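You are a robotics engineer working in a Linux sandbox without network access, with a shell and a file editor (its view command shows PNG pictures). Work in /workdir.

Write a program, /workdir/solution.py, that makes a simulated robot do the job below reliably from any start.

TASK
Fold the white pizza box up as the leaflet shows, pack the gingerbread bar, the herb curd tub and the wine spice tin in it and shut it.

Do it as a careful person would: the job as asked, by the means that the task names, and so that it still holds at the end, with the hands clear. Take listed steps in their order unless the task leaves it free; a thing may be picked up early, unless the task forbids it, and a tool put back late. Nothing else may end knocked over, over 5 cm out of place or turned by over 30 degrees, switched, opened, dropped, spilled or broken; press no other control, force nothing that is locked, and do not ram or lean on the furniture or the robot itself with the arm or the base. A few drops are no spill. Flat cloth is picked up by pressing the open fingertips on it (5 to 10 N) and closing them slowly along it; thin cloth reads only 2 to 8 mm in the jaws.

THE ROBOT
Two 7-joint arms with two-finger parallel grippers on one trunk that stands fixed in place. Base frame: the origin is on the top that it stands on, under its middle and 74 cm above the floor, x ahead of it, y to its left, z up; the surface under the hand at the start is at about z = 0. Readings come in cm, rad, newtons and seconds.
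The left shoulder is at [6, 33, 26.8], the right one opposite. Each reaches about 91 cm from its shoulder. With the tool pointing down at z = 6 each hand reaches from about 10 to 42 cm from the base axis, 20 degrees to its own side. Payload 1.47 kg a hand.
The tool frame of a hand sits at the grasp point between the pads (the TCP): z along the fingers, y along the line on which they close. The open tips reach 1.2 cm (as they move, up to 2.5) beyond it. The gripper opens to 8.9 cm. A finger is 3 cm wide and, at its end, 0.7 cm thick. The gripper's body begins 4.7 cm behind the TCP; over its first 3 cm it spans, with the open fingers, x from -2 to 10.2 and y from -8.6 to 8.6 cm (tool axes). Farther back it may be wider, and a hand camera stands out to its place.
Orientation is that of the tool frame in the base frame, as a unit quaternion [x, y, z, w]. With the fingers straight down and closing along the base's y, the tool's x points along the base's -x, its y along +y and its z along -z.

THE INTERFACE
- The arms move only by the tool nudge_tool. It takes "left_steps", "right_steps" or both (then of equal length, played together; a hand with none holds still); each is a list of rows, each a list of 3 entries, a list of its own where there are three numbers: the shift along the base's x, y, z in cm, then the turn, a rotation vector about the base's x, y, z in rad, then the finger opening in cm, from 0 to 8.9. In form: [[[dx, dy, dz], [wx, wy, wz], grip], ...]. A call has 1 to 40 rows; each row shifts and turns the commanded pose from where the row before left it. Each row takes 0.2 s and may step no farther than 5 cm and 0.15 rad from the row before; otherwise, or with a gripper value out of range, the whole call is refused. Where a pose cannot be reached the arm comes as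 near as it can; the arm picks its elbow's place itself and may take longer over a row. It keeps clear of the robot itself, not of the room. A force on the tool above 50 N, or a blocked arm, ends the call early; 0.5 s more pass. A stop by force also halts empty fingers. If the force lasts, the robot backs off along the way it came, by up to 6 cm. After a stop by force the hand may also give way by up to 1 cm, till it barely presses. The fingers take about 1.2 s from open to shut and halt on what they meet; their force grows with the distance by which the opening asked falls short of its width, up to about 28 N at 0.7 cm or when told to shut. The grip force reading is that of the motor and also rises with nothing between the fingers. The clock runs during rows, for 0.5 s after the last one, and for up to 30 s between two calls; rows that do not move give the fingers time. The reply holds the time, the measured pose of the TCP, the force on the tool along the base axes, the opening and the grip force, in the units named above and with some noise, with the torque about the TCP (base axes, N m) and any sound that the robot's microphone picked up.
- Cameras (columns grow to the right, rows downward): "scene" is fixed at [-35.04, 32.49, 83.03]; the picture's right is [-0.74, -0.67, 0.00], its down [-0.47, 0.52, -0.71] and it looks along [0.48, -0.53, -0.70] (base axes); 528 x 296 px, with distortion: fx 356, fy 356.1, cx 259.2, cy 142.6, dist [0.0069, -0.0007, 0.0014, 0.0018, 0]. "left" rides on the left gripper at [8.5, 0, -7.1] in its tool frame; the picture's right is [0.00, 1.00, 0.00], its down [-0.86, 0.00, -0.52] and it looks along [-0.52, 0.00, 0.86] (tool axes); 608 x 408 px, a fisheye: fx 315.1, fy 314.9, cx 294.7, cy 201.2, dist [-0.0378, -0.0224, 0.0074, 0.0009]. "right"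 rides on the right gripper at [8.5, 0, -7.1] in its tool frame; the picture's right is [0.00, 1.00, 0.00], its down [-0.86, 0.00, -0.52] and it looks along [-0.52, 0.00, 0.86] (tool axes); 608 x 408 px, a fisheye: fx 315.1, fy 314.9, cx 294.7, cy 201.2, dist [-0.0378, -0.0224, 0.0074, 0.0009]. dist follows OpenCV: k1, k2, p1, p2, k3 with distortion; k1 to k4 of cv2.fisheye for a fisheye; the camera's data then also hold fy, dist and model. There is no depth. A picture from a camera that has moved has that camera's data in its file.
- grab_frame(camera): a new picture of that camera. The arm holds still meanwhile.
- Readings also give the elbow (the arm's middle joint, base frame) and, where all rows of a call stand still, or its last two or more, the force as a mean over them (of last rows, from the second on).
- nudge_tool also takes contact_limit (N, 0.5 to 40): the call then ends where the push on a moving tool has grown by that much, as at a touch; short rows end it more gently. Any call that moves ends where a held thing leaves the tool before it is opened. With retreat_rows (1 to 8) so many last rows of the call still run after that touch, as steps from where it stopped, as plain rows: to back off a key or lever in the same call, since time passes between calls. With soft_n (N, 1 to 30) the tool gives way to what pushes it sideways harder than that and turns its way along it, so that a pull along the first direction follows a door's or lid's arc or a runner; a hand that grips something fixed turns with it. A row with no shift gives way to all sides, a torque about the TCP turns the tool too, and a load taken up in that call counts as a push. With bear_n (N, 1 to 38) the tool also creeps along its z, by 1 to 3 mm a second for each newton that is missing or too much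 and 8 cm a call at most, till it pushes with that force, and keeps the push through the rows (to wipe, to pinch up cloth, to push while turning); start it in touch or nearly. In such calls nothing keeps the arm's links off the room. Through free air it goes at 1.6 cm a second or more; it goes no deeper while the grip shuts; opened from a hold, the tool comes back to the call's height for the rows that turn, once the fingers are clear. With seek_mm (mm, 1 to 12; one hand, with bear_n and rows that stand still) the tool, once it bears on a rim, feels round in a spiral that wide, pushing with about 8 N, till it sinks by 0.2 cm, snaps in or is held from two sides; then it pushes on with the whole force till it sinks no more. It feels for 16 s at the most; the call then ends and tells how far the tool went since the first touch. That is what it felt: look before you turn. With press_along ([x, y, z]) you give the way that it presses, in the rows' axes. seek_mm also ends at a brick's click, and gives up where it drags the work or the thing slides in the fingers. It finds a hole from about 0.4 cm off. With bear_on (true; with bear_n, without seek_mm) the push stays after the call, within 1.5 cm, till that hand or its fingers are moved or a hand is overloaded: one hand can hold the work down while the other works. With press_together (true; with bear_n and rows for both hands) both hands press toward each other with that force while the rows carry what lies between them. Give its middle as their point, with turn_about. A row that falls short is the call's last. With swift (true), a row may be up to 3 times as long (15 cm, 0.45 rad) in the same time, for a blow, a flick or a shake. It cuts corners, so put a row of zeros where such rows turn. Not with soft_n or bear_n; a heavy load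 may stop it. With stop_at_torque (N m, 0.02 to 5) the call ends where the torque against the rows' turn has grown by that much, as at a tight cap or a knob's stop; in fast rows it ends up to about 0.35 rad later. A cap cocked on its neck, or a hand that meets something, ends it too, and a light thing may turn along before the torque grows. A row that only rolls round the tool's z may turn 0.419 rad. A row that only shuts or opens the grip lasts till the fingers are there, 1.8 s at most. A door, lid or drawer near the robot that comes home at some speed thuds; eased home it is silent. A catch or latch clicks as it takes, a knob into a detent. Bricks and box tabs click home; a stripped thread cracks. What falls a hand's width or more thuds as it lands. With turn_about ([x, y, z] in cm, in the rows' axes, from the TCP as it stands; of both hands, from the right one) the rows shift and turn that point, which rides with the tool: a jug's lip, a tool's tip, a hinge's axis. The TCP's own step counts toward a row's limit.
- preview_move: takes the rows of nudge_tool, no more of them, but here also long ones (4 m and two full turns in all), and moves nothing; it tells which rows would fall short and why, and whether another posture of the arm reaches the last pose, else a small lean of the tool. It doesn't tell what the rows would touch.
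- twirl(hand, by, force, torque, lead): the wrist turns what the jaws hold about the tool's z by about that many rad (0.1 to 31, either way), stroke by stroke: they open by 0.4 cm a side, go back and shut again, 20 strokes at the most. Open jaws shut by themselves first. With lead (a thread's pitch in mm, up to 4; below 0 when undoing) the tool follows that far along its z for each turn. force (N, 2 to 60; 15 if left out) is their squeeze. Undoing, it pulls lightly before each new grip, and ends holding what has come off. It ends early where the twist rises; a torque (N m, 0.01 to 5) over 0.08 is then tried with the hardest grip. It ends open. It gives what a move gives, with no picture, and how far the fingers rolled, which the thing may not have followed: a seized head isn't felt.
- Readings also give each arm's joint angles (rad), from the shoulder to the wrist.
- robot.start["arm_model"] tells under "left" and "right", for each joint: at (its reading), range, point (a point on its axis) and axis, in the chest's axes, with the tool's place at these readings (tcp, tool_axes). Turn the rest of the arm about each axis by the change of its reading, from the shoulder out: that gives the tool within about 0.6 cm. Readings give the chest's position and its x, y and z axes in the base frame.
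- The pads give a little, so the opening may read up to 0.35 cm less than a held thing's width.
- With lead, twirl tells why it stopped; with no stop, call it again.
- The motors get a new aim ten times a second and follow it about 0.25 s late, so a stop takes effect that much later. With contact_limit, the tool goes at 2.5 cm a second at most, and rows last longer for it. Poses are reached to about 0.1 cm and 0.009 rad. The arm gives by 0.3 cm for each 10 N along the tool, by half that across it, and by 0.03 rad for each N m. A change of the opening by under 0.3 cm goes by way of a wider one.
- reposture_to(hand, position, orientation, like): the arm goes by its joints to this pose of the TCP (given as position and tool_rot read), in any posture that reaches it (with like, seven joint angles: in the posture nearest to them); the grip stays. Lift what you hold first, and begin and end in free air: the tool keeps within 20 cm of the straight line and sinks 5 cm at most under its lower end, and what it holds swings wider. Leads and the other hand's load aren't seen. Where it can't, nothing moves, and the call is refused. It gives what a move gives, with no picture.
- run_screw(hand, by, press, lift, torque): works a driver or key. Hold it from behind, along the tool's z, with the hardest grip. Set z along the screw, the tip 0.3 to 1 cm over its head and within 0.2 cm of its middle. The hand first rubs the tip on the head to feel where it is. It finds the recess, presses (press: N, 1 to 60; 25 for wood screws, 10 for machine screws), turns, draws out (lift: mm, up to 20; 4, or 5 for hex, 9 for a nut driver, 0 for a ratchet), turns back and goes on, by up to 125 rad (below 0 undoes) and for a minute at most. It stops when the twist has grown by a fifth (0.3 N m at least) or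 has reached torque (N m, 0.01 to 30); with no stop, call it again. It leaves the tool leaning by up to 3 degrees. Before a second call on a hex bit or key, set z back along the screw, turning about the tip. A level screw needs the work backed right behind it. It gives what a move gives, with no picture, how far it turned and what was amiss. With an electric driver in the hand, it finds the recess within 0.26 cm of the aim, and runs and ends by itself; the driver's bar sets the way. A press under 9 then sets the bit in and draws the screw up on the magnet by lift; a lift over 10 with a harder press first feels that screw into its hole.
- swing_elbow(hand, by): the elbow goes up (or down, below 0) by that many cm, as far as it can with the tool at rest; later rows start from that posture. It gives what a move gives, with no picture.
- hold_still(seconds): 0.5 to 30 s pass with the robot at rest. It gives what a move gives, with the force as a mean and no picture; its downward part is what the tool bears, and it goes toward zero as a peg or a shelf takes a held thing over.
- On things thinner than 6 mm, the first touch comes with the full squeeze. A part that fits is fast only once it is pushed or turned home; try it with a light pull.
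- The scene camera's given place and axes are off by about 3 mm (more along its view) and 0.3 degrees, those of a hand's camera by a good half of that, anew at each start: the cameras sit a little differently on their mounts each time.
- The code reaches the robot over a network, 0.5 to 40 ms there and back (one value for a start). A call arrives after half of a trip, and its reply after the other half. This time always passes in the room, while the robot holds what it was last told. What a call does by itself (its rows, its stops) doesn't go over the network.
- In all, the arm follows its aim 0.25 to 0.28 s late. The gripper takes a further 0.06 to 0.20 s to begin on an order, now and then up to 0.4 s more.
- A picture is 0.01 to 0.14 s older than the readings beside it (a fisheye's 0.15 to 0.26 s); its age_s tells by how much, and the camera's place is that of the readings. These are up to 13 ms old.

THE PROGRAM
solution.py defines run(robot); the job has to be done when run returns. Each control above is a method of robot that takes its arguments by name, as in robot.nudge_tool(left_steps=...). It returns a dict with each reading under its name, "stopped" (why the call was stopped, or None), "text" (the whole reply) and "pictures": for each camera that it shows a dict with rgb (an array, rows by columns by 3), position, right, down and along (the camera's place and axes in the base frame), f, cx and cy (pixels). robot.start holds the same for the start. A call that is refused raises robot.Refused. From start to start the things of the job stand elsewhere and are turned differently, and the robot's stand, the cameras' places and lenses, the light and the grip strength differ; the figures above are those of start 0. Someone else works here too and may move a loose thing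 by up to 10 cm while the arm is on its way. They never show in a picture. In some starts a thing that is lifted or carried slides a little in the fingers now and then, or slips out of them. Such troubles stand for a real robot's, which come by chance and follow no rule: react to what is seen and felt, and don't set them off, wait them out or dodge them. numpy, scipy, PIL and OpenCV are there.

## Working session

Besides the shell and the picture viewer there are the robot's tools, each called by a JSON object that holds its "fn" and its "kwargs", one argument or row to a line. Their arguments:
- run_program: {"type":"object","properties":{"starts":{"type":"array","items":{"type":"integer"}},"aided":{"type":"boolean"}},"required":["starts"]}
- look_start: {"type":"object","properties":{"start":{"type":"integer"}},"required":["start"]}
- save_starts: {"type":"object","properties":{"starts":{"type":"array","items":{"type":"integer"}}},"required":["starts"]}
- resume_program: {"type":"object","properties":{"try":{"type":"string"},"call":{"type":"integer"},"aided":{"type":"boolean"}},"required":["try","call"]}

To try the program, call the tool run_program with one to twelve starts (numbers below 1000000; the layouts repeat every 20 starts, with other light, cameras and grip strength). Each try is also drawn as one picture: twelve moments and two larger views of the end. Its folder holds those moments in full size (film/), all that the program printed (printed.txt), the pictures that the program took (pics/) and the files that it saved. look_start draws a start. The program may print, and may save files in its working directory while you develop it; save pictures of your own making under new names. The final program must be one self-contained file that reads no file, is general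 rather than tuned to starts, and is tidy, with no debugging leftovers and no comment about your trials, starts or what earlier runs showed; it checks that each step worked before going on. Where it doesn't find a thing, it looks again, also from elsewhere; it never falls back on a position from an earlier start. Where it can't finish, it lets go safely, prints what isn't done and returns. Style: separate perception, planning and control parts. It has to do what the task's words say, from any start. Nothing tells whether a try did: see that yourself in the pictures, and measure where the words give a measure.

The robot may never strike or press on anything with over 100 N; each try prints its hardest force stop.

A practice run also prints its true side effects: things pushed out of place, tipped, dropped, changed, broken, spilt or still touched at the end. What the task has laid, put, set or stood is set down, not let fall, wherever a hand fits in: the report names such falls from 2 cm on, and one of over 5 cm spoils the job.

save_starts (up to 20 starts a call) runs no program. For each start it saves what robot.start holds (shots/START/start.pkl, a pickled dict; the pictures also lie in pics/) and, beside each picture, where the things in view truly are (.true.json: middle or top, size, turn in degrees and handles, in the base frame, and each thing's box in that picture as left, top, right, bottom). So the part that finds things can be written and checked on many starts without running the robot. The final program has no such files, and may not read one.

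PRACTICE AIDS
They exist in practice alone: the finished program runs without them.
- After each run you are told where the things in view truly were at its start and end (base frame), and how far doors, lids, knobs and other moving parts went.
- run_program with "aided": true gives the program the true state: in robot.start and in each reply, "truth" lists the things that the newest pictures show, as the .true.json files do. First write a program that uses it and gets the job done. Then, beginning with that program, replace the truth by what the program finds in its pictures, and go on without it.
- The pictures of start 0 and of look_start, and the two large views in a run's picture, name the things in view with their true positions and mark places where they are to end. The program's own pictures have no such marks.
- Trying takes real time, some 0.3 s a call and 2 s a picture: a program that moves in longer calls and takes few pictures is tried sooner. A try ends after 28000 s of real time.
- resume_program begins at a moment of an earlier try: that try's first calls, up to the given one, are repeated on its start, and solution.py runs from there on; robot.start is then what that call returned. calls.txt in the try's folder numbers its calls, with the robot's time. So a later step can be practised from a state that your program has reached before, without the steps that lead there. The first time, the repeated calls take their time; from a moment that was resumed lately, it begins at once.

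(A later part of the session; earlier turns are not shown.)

```bash
cd /workdir && wc -l src/* && ls && cat dev/mk.sh && cat tmp/t5.py && cat tmp/t6.py
```

```text
   135 src/00_geometry.py
   136 src/10_robot_model.py
   279 src/20_world_model.py
   307 src/30_perception.py
   504 src/40_motions.py
   460 src/50_planner.py
   481 src/60_control.py
   237 src/70_job.py
  2539 total
dev
pics
runs
shots
solution.py
src
start0
tmp
#!/bin/bash
# mk.sh "layouts a" "layouts b" thr
cd /workdir; export OMP_NUM_THREADS=1 OPENBLAS_NUM_THREADS=1
python3 dev/mock.py "$1" $3 > tmp/m0.txt 2>&1 &  python3 dev/mock.py "$2" $3 > tmp/m1.txt 2>&1; wait
cat tmp/m0.txt tmp/m1.txt | awk '!s[$0]++' | sed 's/  */ /g; s/\[ /[/g; s/np.float64//g; s/np.int64//g' | cut -c1-${4:-400}
import sys; sys.argv=['x','()','8']
exec(open('dev/mock.py').read())
def setup(s):
    T,d=L(s); robot=Fake(d); job=Job(robot); w=job.world; lo=job.lookout
    pl=lambda n:vec(*T[n]['centre'][:2],T[n]['yaw']%360)
    w.room.table=find_table(lo.views(d['pictures'].values()))
    w.room.leaflet=pl('leaflet'); w.box=Box(pl('white pizza box'),dict.fromkeys(PANELS,0)); w.loose={g:pl(g.name) for g in GOODS}
    return job,w
job,w=setup(16); w.loose={}
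later=foreseen(w.box,job.tasks)
G=job.stager.GRID
for step,box in later:
    if 'lid' in step.name and 'wings' not in step.name and 'press' not in step.name:
        r=job.stager._rating(step,box); i=np.argsort(r)[:6]; print(step.name,[(tuple(map(int,G[k])),round(r[k],1)) for k in i])
        if step.action=='lift_lid':
            for k in i[:4]:
                c,casts=job.stager._rate(step,box,G[k:k+1]); explain(job.stager.clearance,step,casts[0],G[k],box)
job,w=setup(10); w.box=Box(vec(22,12,255),later[-3][1].angles); w.loose={BAR:w.loose[BAR]}
for pk in job.router.picks(BAR):
    c=job.router.carry(BAR,pk,vec(12,-18,180),0); P=np.array([p.pose for p in c.path]); q,ok=job.router.arms[pk.hand].solve(P)
    load=apply(P@np.linalg.inv(grasp_on(BAR,pk.pitch).pose),good_rim(BAR))
    print(pk,c.cost,np.abs(np.diff(q,axis=0)).max(0),w.room.pedestal_gap(load).min(),P[::4,:2,3].tolist())
exec(open('tmp/t5.py').read().split('job,w=setup(16)')[0])
job,w=setup(10); later=foreseen(w.box,job.tasks); w.box=Box(vec(22,12,255),later[-3][1].angles); w.loose={BAR:w.loose[BAR]}
R=job.router; picks=R.picks(BAR)
for spot in ((12,-18),(18,-18),(18,-24),(18,-12),(22,-30)):
    cs=sorted((R.carry(BAR,p,vec(*spot,y),0.) for p in picks for y in range(0,360,30)),key=lambda c:c.cost)
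    for c in cs[:2]:
        P=np.array([p.pose for p in c.path]); arm=R.arms['right']; q,ok=arm.solve(P); b=arm.balls(q,4.5)
        load=apply(P@np.linalg.inv(grasp_on(BAR,c.pick.pitch).pose),good_rim(BAR))
        print(c.goal,'%.0f'%c.cost,tuple(map(str,c.pick[1:])),'strain %.1f'%Clearance.strain(q).max(),terms(R,'right',b,(np.zeros((1,3))-99,vec(1))),'load ped %.1f leaf %.1f'%(w.room.pedestal_gap(load).min(),w.room.leaflet_gap(load).min()))
```

```bash
cd /workdir && cat src/50_planner*
```

```text
# ======================================================================================
# Planning: where the box is to lie, which hand does what, and how the hands get there
# ======================================================================================

CLASH = 20.0


def penalty(gap, wanted):
    """The cost of a gap that is narrower than wanted; one that closes costs a CLASH more."""
    return 5 * np.maximum(wanted - gap, 0) ** 2 + CLASH * (gap < 0.1)


def beyond(value, soft, hard):
    """The cost of a value that passes a soft limit on its way to a hard one."""
    share = (value - soft) / (hard - soft)
    return 3 * np.maximum(share, 0) ** 2 + CLASH * (share > 1)


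def ball_gap(first, second):
    """The least gap between two sets of balls, each given as centres and radii."""
    (a, a_radii), (b, b_radii) = first, second
    square = ((a * a).sum(-1)[..., :, None] + (b * b).sum(-1)[..., None, :]
              - 2 * a @ np.swapaxes(b, -1, -2))
    return (np.sqrt(np.abs(square)) - np.add.outer(a_radii, b_radii)).min((-1, -2))


def hidden(eye, points, balls):
    """For each point, whether one of the balls is in the way from an eye (1 x 3) to it."""
    centres, radii = balls
    along = unit(points - eye) @ np.swapaxes(centres - eye, -1, -2)
    return ((along > 0) & ((length(centres - eye) ** 2 - radii ** 2)[..., None, :] < along ** 2)).any(-1)


def merged(balls):
    """One set of balls from the sets of several moments."""
    centres, radii = balls
    return centres.reshape(*centres.shape[:-3], -1, 3), np.tile(radii, centres.shape[-3])


def swept(ways):
    """The balls that a hand fills at any of these ways."""
    centres, radii = hand_balls([way.grip for way in ways])
    return merged((apply(np.array([way.pose for way in ways]), centres), radii))


class Clearance:
    """Rates postures of the arms and places of the box: 0 is easy, and CLASH or more won't do."""

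    def __init__(self, world, arms):
        self.world, self.arms = world, arms

    @staticmethod
    def strain(joints):
        """The cost of joints near their limits, and of a wrist that is nearly straight."""
        _, _, _, elbow, roll, pitch, turn = np.moveaxis(np.abs(joints), -1, 0)
        return (beyond(elbow, 2.85, 3.08) + beyond(roll, 1.7, 2.4) + beyond(turn, 2.6, 2.95)
                + beyond(pitch, 0.5, 0.2) + beyond(pitch, 2.1, 2.6))

    def in_room(self, hand, balls):
        """The cost of an arm's balls against the room and the robot's own stand."""
        (centres, radii), room = balls, self.world.room

        def gap(distance, part=slice(None)):
            return (distance(centres[..., part, :]) - radii[part]).min(-1)

        return (beyond(length((centres[..., Arm.WRIST, :] - self.arms[hand].shoulder)[..., :2]), 14, 9)
                + penalty(gap(room.leaflet_gap), 2) + penalty(gap(room.wall_gap), 2)
                + penalty(gap(room.mast_gap), 1.5) + penalty(gap(room.pedestal_gap, Arm.BEFORE_ELBOW), 1.5)
                + penalty(gap(lambda points: points[..., 2], Arm.BEHIND_FINGERS), 1))

    def track(self, hand, ways, frames=np.eye(4)):
        """The cost of a run of ways, carried by each of the frames, and the balls at each way."""
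        poses = frames[..., None, :, :] @ np.array([way.pose for way in ways])
        return self.run(hand, poses, [way.grip for way in ways])

    def run(self, hand, poses, grips):
        """The cost of going through a run of poses, and the balls at each of them."""
        joints, reached = self.arms[hand].solve(poses)
        balls = self.arms[hand].balls(joints, grips)
        cost = self.strain(joints) + self.in_room(hand, balls) + 3 * CLASH * ~reached
        jump = np.abs(np.diff(joints, axis=-2)).max((-1, -2), initial=0)
        return cost.max(-1) + CLASH * (jump > 2.6), balls

    def box_gap(self, balls):
        (centres, radii), box = balls, self.world.box
        if box is None:
            return np.full(centres.shape[:-2], np.inf)
        return (box.gap(apply(np.linalg.inv(box.frame), centres)) - radii).min(-1)

    def among_things(self, balls, but=None):
        """The cost of balls against the box and the loose goods, leaving out one of these."""
        return penalty(self.box_gap(balls), 1) + sum(
            penalty(ball_gap(balls, good_balls(*each)), 0.8) for each in self.world.goods(but))

    def within_box(self, motion, shapes):
        """The cost of a motion against the panels that it is not meant to touch."""
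        centres, radii = balls = swept(motion.keys)
        gaps = [(shape.gap(centres, motion.touches) - radii).min() for shape in shapes]
        if isinstance(motion, Press):
            gaps += [ball_gap(balls, good_balls(*each)) for each in self.world.packed.items()]
        return penalty(min(gaps) + 0.4, 0.9)

    def lying(self, shape, frames):
        """The cost of the box against the room, and its outline as balls, for each frame.

        Card that lies flat slides under the robot's stand, but nothing may meet the leaflet.
        """
        room, outline = self.world.room, shape.outline()
        points = apply(frames, outline)
        stand, raised = np.minimum(room.mast_gap(points), room.pedestal_gap(points)), outline[:, 2] > 0.8
        cost = (penalty(np.minimum(room.leaflet_gap(points), room.wall_gap(points)).min(-1), 1.5)
                + penalty(stand[..., raised].min(-1, initial=9), 1.5)
                + 0.1 * np.maximum(-stand.min(-1), 0) + 3 * ~room.on_top(points).all(-1))
        return cost, (points, np.full(len(outline), 0.8))

    def intruders(self, balls):
        """For each loose good, whether these balls come too near it."""
        flags = [ball_gap(balls, good_balls(*each)) < 0.7 for each in self.world.goods()]
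        return np.stack(flags, -1) if flags else np.zeros(balls[0].shape[:-2] + (0,), bool)


def crowding(balls):
    """The cost of the balls of one hand or two against each other."""
    return penalty(ball_gap(*balls), 1.5) if len(balls) == 2 else np.zeros(balls[0][0].shape[:-2])


Slide = namedtuple("Slide", "cost cast places balls")
Plan = namedtuple("Plan", "cost cast slide in_the_way balls")


class Stager:
    """Chooses for a step its cast and the box's place, and how the box is slid there.

    Places are chosen from a grid before the robot, with an eye to the steps that are to follow.
    """

    SLIDE_COST = 4.0
    PARK_COST = 2.0
    GRID = grid(np.arange(12, 35, 2), np.arange(-24, 29, 4), np.arange(0, 360, 15))

    def __init__(self, clearance):
        self.clearance, self.world = clearance, clearance.world
        self.ratings, self.failures = {}, []

    def plan(self, step, later, may_slide, toll=lambda: 0):
        """Later is a list of the steps to come, each with the box as it will find it.

        Toll gives any further cost of the step with the box where the world then has it.
        """
        box = self.world.box
        places = box.place[None]
        costs, casts = self._rate(step, box, places)
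        best, slide = 0, None
        if may_slide and box.ajar > 45:
            ahead = self._ahead(later)
            efforts = self._effort(places, self.GRID)[0]
            totals = self._rating(step, box) + ahead + efforts + self._setback(step, self.GRID)
            here = self._setback(step, places)[0] + toll() + ahead[efforts.argmin()]
            if costs[0] + here > totals.min():
                short = np.argsort(totals)[:60]
                places = np.vstack([places, self.GRID[short]])
                costs, casts = self._rate(step, box, places)
                others = ahead[short] + self._setback(step, places[1:])
                best, slide = self._choose(places, costs + np.r_[here, others], toll)
        frame = on_table(places[best])
        balls = [self.clearance.lying(box.folded(shape), frame)[1] for shape in step.shapes]
        balls += [swept([key.carried(frame) for key in motion.keys]) for _, motion in casts[best]]
        balls += slide.balls if slide else []
        flags = np.any([self.clearance.intruders(each) for each in balls], 0)
        return Plan(costs[best] + (slide.cost if slide else 0), casts[best], slide,
                    [good for (good, _), flag in zip(self.world.goods(), flags) if flag], balls)

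    def _effort(self, starts, goals):
        """What it costs at least to slide the box from each start to each goal."""
        offsets = goals - starts[:, None]
        return self.SLIDE_COST + 0.025 * length(offsets[..., :2]) + 0.012 * np.abs(wrap(offsets[..., 2]))

    def _rating(self, step, box):
        """The cost of a step at each place of the grid; the box turns far only with its lid up."""
        if step.name not in self.ratings:
            near = np.abs(wrap(self.GRID[:, 2] - box.place[2])) <= (135 if box.height_of("flap") > 6 else 50)
            near[near] = self.clearance.lying(box, on_table(self.GRID[near]))[0] < CLASH
            self.ratings[step.name] = np.full(len(self.GRID), 10 * CLASH)
            self.ratings[step.name][near] = self._rate(step, box, self.GRID[near])[0]
        return self.ratings[step.name]

    def _ahead(self, later):
        """For each place of the grid, the least cost of all later steps from there."""
        ahead = np.zeros(len(self.GRID))
        for step, box in reversed(later):
            ahead = ahead + self._rating(step, box)
            if box.ajar > 45:
                goals = np.argsort(ahead)[:100]
                ahead = np.minimum(ahead, (self._effort(self.GRID, self.GRID[goals]) + ahead[goals]).min(1))
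        return ahead

    def _choose(self, places, costs, toll):
        """The index of the best place, the first being the present one, and the slide to it."""
        totals = costs + self._effort(places[:1], places)[0]
        best, slide, least, rated = 0, None, costs[0], []
        for index in np.argsort(totals[1:]) + 1:
            fresh = all(np.abs((places[index] - each) / (5, 5, 10)).max() > 1 for each in rated)
            if totals[index] < least and fresh:
                rated.append(places[index])
                candidate = self._slide(places[index])
                with self.world.supposing(box=self.world.box._replace(place=places[index])):
                    total = totals[index] + candidate.cost + toll()
                if total < least:
                    best, slide, least = index, candidate, total
        return best, slide

    def failed(self, step):
        """Notes that a step went wrong, so that it is next tried at another place."""
        self.failures.append((step.name, self.world.box.place))

    def _setback(self, step, places):
        costs = np.zeros(len(places))
        for place in [place for name, place in self.failures if name == step.name]:
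            costs += 2.5 * (self._effort(place[None], places)[0] < self.SLIDE_COST + 0.2)
        return costs

    def _rate(self, step, box, places):
        """For each place, the cost of the best cast of a step, and that cast.

        The two arms are tested against each other only where all else is hopeful.
        """
        clearance, frames = self.clearance, on_table(places)
        shapes = [box.folded(shape) for shape in step.shapes]
        lying = [clearance.lying(shape, frames) for shape in shapes]
        covered = np.any([clearance.intruders(balls) for _, balls in lying], 0)
        casts, cast_costs = self._handy(step.casts, shapes)
        tracks, met = {}, {}
        for role in {role for cast in casts for role in cast}:
            tracks[role], balls = clearance.track(role[0], role[1].keys, frames)
            met[role] = covered | clearance.intruders(merged(balls))
        bounds = cast_costs[:, None] + np.max([cost for cost, _ in lying], 0) + [
            sum(tracks[role] for role in cast) + self.PARK_COST * np.any([met[role] for role in cast], 0).sum(-1)
            for cast in casts]
        costs, chosen = np.full(len(places), np.inf), bounds.argmin(0)
        hopeful = (bounds < bounds.min() + 8) | (np.arange(len(places)) == 0)
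        for index in np.argsort(bounds.min(1)):
            at = np.flatnonzero(hopeful[index] & (bounds[index] < costs - 0.1))
            if len(at):
                exact = bounds[index, at] + crowding([merged(clearance.track(hand, motion.keys, frames[at])[1])
                                                      for hand, motion in casts[index]])
                chosen[at[exact < costs[at]]] = index
                costs[at] = np.minimum(costs[at], exact)
        return np.where(np.isinf(costs), bounds.min(0) + CLASH, costs), [casts[index] for index in chosen]

    def _handy(self, casts, shapes):
        """The casts whose hands best fit the box and each other, and their costs at any place."""
        motions = {motion for cast in casts for _, motion in cast}
        own = {motion: motion.cost + self.clearance.within_box(motion, shapes) for motion in motions}
        hands = {motion: swept(motion.keys) for motion in motions}
        costs = np.array([sum(own[motion] for _, motion in cast) for cast in casts])
        kept = costs + [crowding([hands[motion] for _, motion in cast]) for cast in casts] < costs.min() + 6
        kept |= not kept.any()
        return list(itertools.compress(casts, kept)), costs[kept]

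    def _slide(self, goal):
        """The best way to slide the box to a place, straight or in a bow."""
        clearance, box = self.clearance, self.world.box
        share = np.linspace(0, 1, 13)[:, None]
        bows = grid((0, -4, 4), (0, -8, 8), (0, -15, 15))
        offset = np.r_[goal[:2] - box.place[:2], wrap(goal[2] - box.place[2])]
        paths = box.place + share * offset + bows[:, None] * np.sin(np.pi * share)
        lying, (outlines, radii) = clearance.lying(box, on_table(paths))
        costs = (np.maximum(lying - lying[:, :1], 0).max(1) + np.abs(bows) @ (0.04, 0.04, 0.02)
                 + self.PARK_COST * clearance.intruders((outlines, radii)).any(1).sum(-1))
        kept = np.argsort(costs)[:3]
        frames = on_table(paths[kept, ::3])
        casts, cast_costs = self._handy(sliding_casts(box, offset[2]), [box])
        tracks, arms = {}, {}
        for role in {role for cast in casts for role in cast}:
            hand, motion = role
            ends = clearance.track(hand, motion.keys, frames[0, [0, -1]])[0].max()
            along, arms[role] = clearance.run(hand, frames @ motion.keys[-1].pose, 0)
            tracks[role] = np.maximum(ends, along)
        totals = [costs[kept] + cost + sum(tracks[role] for role in cast)
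                  + crowding([arms[role] for role in cast]).max(1) for cast, cost in zip(casts, cast_costs)]
        cast, path = np.unravel_index(np.argmin(totals), np.shape(totals))
        return Slide(totals[cast][path], casts[cast], paths[kept[path]], [merged((outlines[kept[path]], radii))])


Route = namedtuple("Route", "cost lift postures drop balls")
Pick = namedtuple("Pick", "cost hand turn pitch")
Carry = namedtuple("Carry", "cost pick hover grasp path release goal floor")


class Router:
    """Finds the ways of one hand through the air, past any balls that stand for the other arm."""

    LOW, HIGH = 3.2, 6.0
    RELAY_COST = 6.0
    RELAY_SPOTS = grid(np.arange(12, 45, 6), np.arange(-48, 43, 6), [0])
    DETOUR = vec(0.5, 0.7, 0, 0.7, 0.6, 0.7, 0)

    def __init__(self, clearance):
        self.clearance, self.world, self.arms = clearance, clearance.world, clearance.arms

    def _passing(self, hand, balls, obstacles=(), but=None):
        return (self.clearance.in_room(hand, balls) + self.clearance.among_things(balls, but)
                + sum(penalty(ball_gap(balls, each), 2.5) for each in obstacles))

    def routes(self, hand, joints, start, goal, obstacles):
        """Routes, the best first: straight to lift, by the joints to drop, and straight to goal.

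        Where no single swing of the joints is free, it is made in two, by way of another posture.
        """
        arm, grip = self.arms[hand], max(start.grip, goal.grip)
        (rising, lifts, firsts), (sinking, drops, lasts) = (
            self._legs(hand, end, grip, obstacles) for end in (start, goal))
        firsts[0] = joints
        swing = partial(self._swing, hand, grip, obstacles)
        costs = rising[:, None] + swing(firsts[:, None], lasts) + sinking
        options = [(costs[a, b], a, b, [lasts[b]]) for a, b in np.ndindex(costs.shape)]
        if costs.min() > 5:
            share = np.random.default_rng(0).uniform(-1, 1, (150, 7))
            vias = (firsts[1] + lasts[1]) / 2 + share * (self.DETOUR + np.abs(firsts[1] - lasts[1]) / 2)
            vias[:, 2] = 0
            vias = vias[(vias[:, 3] > 0.5) & (vias[:, 5] > 0.5) & (Clearance.strain(vias) < 1)]
            out = rising[:, None] + swing(firsts[:, None], vias)
            back = sinking[:, None] + swing(vias, lasts[:, None])
            options += [(1 + out[a, v] + back[b, v], a, b, [vias[v], lasts[b]])
                        for v, (a, b) in enumerate(zip(out.argmin(0), back.argmin(0)))]
        routes = []
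        for cost, a, b, postures in sorted(options, key=lambda option: option[0])[:8]:
            path = np.linspace([firsts[a], *postures[:-1]], postures, 10).reshape(-1, 7)
            routes.append(Route(cost, lifts[a], postures, drops[b], merged(arm.balls(path, grip))))
        return routes

    def _legs(self, hand, end, grip, obstacles):
        """Ways that lie straight off the end of a route, with their costs and their postures."""
        outward = np.sign(self.arms[hand].shoulder[1]) * Y
        offsets = np.array([0 * Z, 8 * Z, 18 * Z, 8 * Z + 12 * outward, 10 * Z - 8 * X, 10 * Z + 8 * X])
        poses = np.array([between(end.pose, end.shifted(offset).pose, 4) for offset in offsets])
        costs, balls = self.clearance.run(hand, poses, grip)
        costs += 0.05 * length(offsets) + self._passing(hand, balls, obstacles).max(1)
        costs[0] = 0
        return costs, [end.shifted(offset) for offset in offsets], self.arms[hand].solve(poses[:, -1])[0]

    def _swing(self, hand, grip, obstacles, first, last):
        """The cost of going evenly from the joint angles first to those of last."""
        arm, path = self.arms[hand], np.linspace(first, last, 15)
        tips = arm.links(path)[1][..., :3, 3]
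        chord = unit(tips[-1] - tips[0])
        off_line = length(np.cross(tips - tips[0], chord)).max(0)
        sag = np.minimum(tips[0], tips[-1])[..., 2] - tips[..., 2].min(0)
        costs = self._passing(hand, arm.balls(path[1:], grip), obstacles)
        return (costs.max(0) + costs.mean(0) - costs[-1] + 0.1 * np.abs(last - first).max(-1)
                + (beyond(off_line, 15, 20) + beyond(sag, 3, 5)) / 4)

    def viewpoint(self, hand, joints, points, obstacles, other_eye=None):
        """A way from which the hand's camera sees points from above, and leaves them in the other's sight."""
        side, target = np.sign(self.arms[hand].shoulder[1]), (points.min(0) + points.max(0)) / 2
        offsets = grid((0, -5, 5, 10, 16), (22, 16, 10, 0, -10, 30, 40, 50), (45, 52))
        ways = [viewing(target * (1, 1, 0) + offset * (1, side, 1), target, top)
                for top in (X, -X, Y, -Y) for offset in offsets]
        poses = np.array([way.pose for way in ways])
        costs, (centres, radii) = self.clearance.run(hand, poses[:, None], 0)
        costs += self._passing(hand, (centres[:, 0], radii + 1.5), obstacles)
        costs += 0.25 * np.abs(self.arms[hand].solve(poses)[0] - joints).max(-1)
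        unseen = ~in_picture(poses, points)
        for balls in obstacles:
            unseen |= hidden(apply(poses, np.array([CAMERA_MOUNT])), points, balls)
        if other_eye is not None:
            costs += 6 * hidden(other_eye, points, (centres[:, 0], radii)).mean(-1)
        return ways[np.argmin(costs + 6 * unseen.mean(-1) + np.tile(0.12 * length(offsets - offsets[0]), 4))]

    def picks(self, good):
        """The handy ways to take hold of a good where it stands, the best first."""
        place, picks = self.world.loose[good], []
        turns = np.arange(0, 360, 180 if good is BAR else 15)
        frames = on_table(place + np.outer(turns, Z))
        for hand, pitch in itertools.product(HANDS, (0, -12, 12, -24, 24)):
            grasp = grasp_on(good, pitch).opened(good.width + 2.5)
            costs, balls = self.clearance.track(hand, [grasp.shifted(7 * Z), grasp], frames)
            costs = costs + self.clearance.among_things(merged(balls), good) + abs(pitch) / 30
            costs += 0.02 * length(place[:2] - self.arms[hand].shoulder[:2])
            picks += [Pick(cost, hand, turn, pitch) for cost, turn in zip(costs, turns)]
        best = {}
        for pick in sorted(picks):
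            best.setdefault((pick.hand, pick.pitch, pick.turn // 120), pick)
        return [pick for pick in best.values() if pick.cost < min(picks).cost + 5]

    def _room_at(self, good, spots, needed):
        """The cost of standing a good at each spot, clear of the needed balls."""
        room, box = self.world.room, self.world.box
        balls = spots[:, None] * (1, 1, 0) + Z, vec(good.length / 2)
        others = [good_balls(*each) for each in self.world.goods(good)]
        others += [self.clearance.lying(box, box.frame)[1], room.stand_balls(), *needed]
        gaps = np.min([ball_gap(balls, each) for each in others] + [room.leaflet_gap(balls[0][:, 0]) - 8], 0)
        return penalty(gaps / 3, 1.5) + CLASH * ~room.on_top(spots, 8)

    def parking_spots(self, good, needed):
        """Free spots far out on the good's side of the table."""
        place = self.world.loose[good]
        spots = grid(np.arange(14, 55, 4), np.sign(place[1]) * np.arange(24, 62, 4), [0])
        reach = np.min([length(spots - arm.shoulder * (1, 1, 0)) for arm in self.arms.values()], 0)
        costs = (self._room_at(good, spots, needed) + beyond(reach, 28, 20)
                 + 0.1 * np.maximum(52 - np.abs(spots[:, 1]), 0) + 0.02 * length(spots - place * (1, 1, 0)))
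        return spots[np.argsort(costs)[:4]]

    def packing(self, good, picks):
        """The carry into the box, or else to a spot on the table from which that is easier."""
        best = self._berthing(good, picks)
        least = best.cost - self.RELAY_COST
        if least < 3:
            return best
        spots = self.RELAY_SPOTS[self._room_at(good, self.RELAY_SPOTS, []) < 3]
        relays = [self._best_carry(good, picks, spot + grid([0], [0], range(0, 360, 45)), 0.0, 4) for spot in spots]
        for relay in sorted(relays, key=lambda carry: carry.cost):
            if relay.cost + 1.5 < least:
                with self.world.supposing(loose={**self.world.loose, good: relay.goal}):
                    total = relay.cost + self._berthing(good, self.picks(good)).cost
                if total < least:
                    best, least = relay, total
        return best

    def parking(self, good, picks, needed):
        goals = [spot + yaw * Z for spot in self.parking_spots(good, needed) for yaw in range(0, 360, 90)]
        return self._best_carry(good, picks, goals, 0.0)

    def _berthing(self, good, picks):
        goals = [self.world.box.to_base(good.berth + turn * Z) for turn in (0, 180)]
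        return self._best_carry(good, picks, goals, CARD)

    def _best_carry(self, good, picks, goals, floor, count=12):
        """The best of so many carries, those that end most easily at one of the goals."""
        ends = [pick.cost + self.clearance.track(pick.hand, [grasp_on(good, pick.pitch)], on_table(goals))[0]
                for pick in picks]
        hopeful = zip(*np.unravel_index(np.argsort(ends, axis=None)[:count], np.shape(ends)))
        return min((self.carry(good, picks[p], goals[g], floor) for p, g in hopeful), key=lambda carry: carry.cost)

    def carry(self, good, pick, goal, floor):
        """The best way to carry a good to a place at floor height; it is lifted no higher than needed."""
        start = self.world.loose[good] + pick.turn * Z
        share, turn = np.linspace(0, 1, 25)[:, None], wrap(goal[2] - start[2])
        bows = grid((0, -7, 7, -15, 15, -25, 25), (0.6, 1, 1.7), (turn, turn - np.copysign(360, turn)))
        chord = (goal - start) * (1, 1, 0)
        width, timing, turns = bows.T[..., None, None]
        paths = (start + share * chord + width * np.sin(np.pi * share ** timing) * unit(np.cross(Z, chord))
                 + turns * np.clip(1.5 * share ** timing - 0.1, 0, 1) * Z)
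        frames, grasp = shift(self.LOW * Z) @ on_table(paths), grasp_on(good, pick.pitch)
        rim = good_rim(good)
        near = self.clearance.box_gap((apply(frames, rim), 0)) < 2.5
        frames[..., 2, 3] += (self.HIGH - self.LOW) * maximum_filter1d(near, 3, axis=1)
        costs, balls = self.clearance.run(pick.hand, frames @ grasp.pose, good.width)
        load, room = apply(frames, rim), self.world.room
        passing = (self._passing(pick.hand, balls, but=good) + penalty(self.clearance.box_gap((load, 0)), 0.7)
                   + penalty(np.minimum.reduce([room.leaflet_gap(load), room.mast_gap(load),
                                                room.pedestal_gap(load)]).min(-1), 2))
        costs = pick.cost + costs + passing.max(1) + np.abs(bows - Y) @ (0.04, 0.1, 0.005) + 0.1 * near.sum(1)
        best = costs.argmin()
        first = grasp.carried(on_table(start))
        return Carry(costs[best], pick, first.shifted(7 * Z).opened(good.width + 2.5), first,
                     [grasp.carried(frame).opened(0) for frame in frames[best]],
                     grasp.carried(shift(floor * Z) @ on_table(paths[best, -1])), goal, floor)
```

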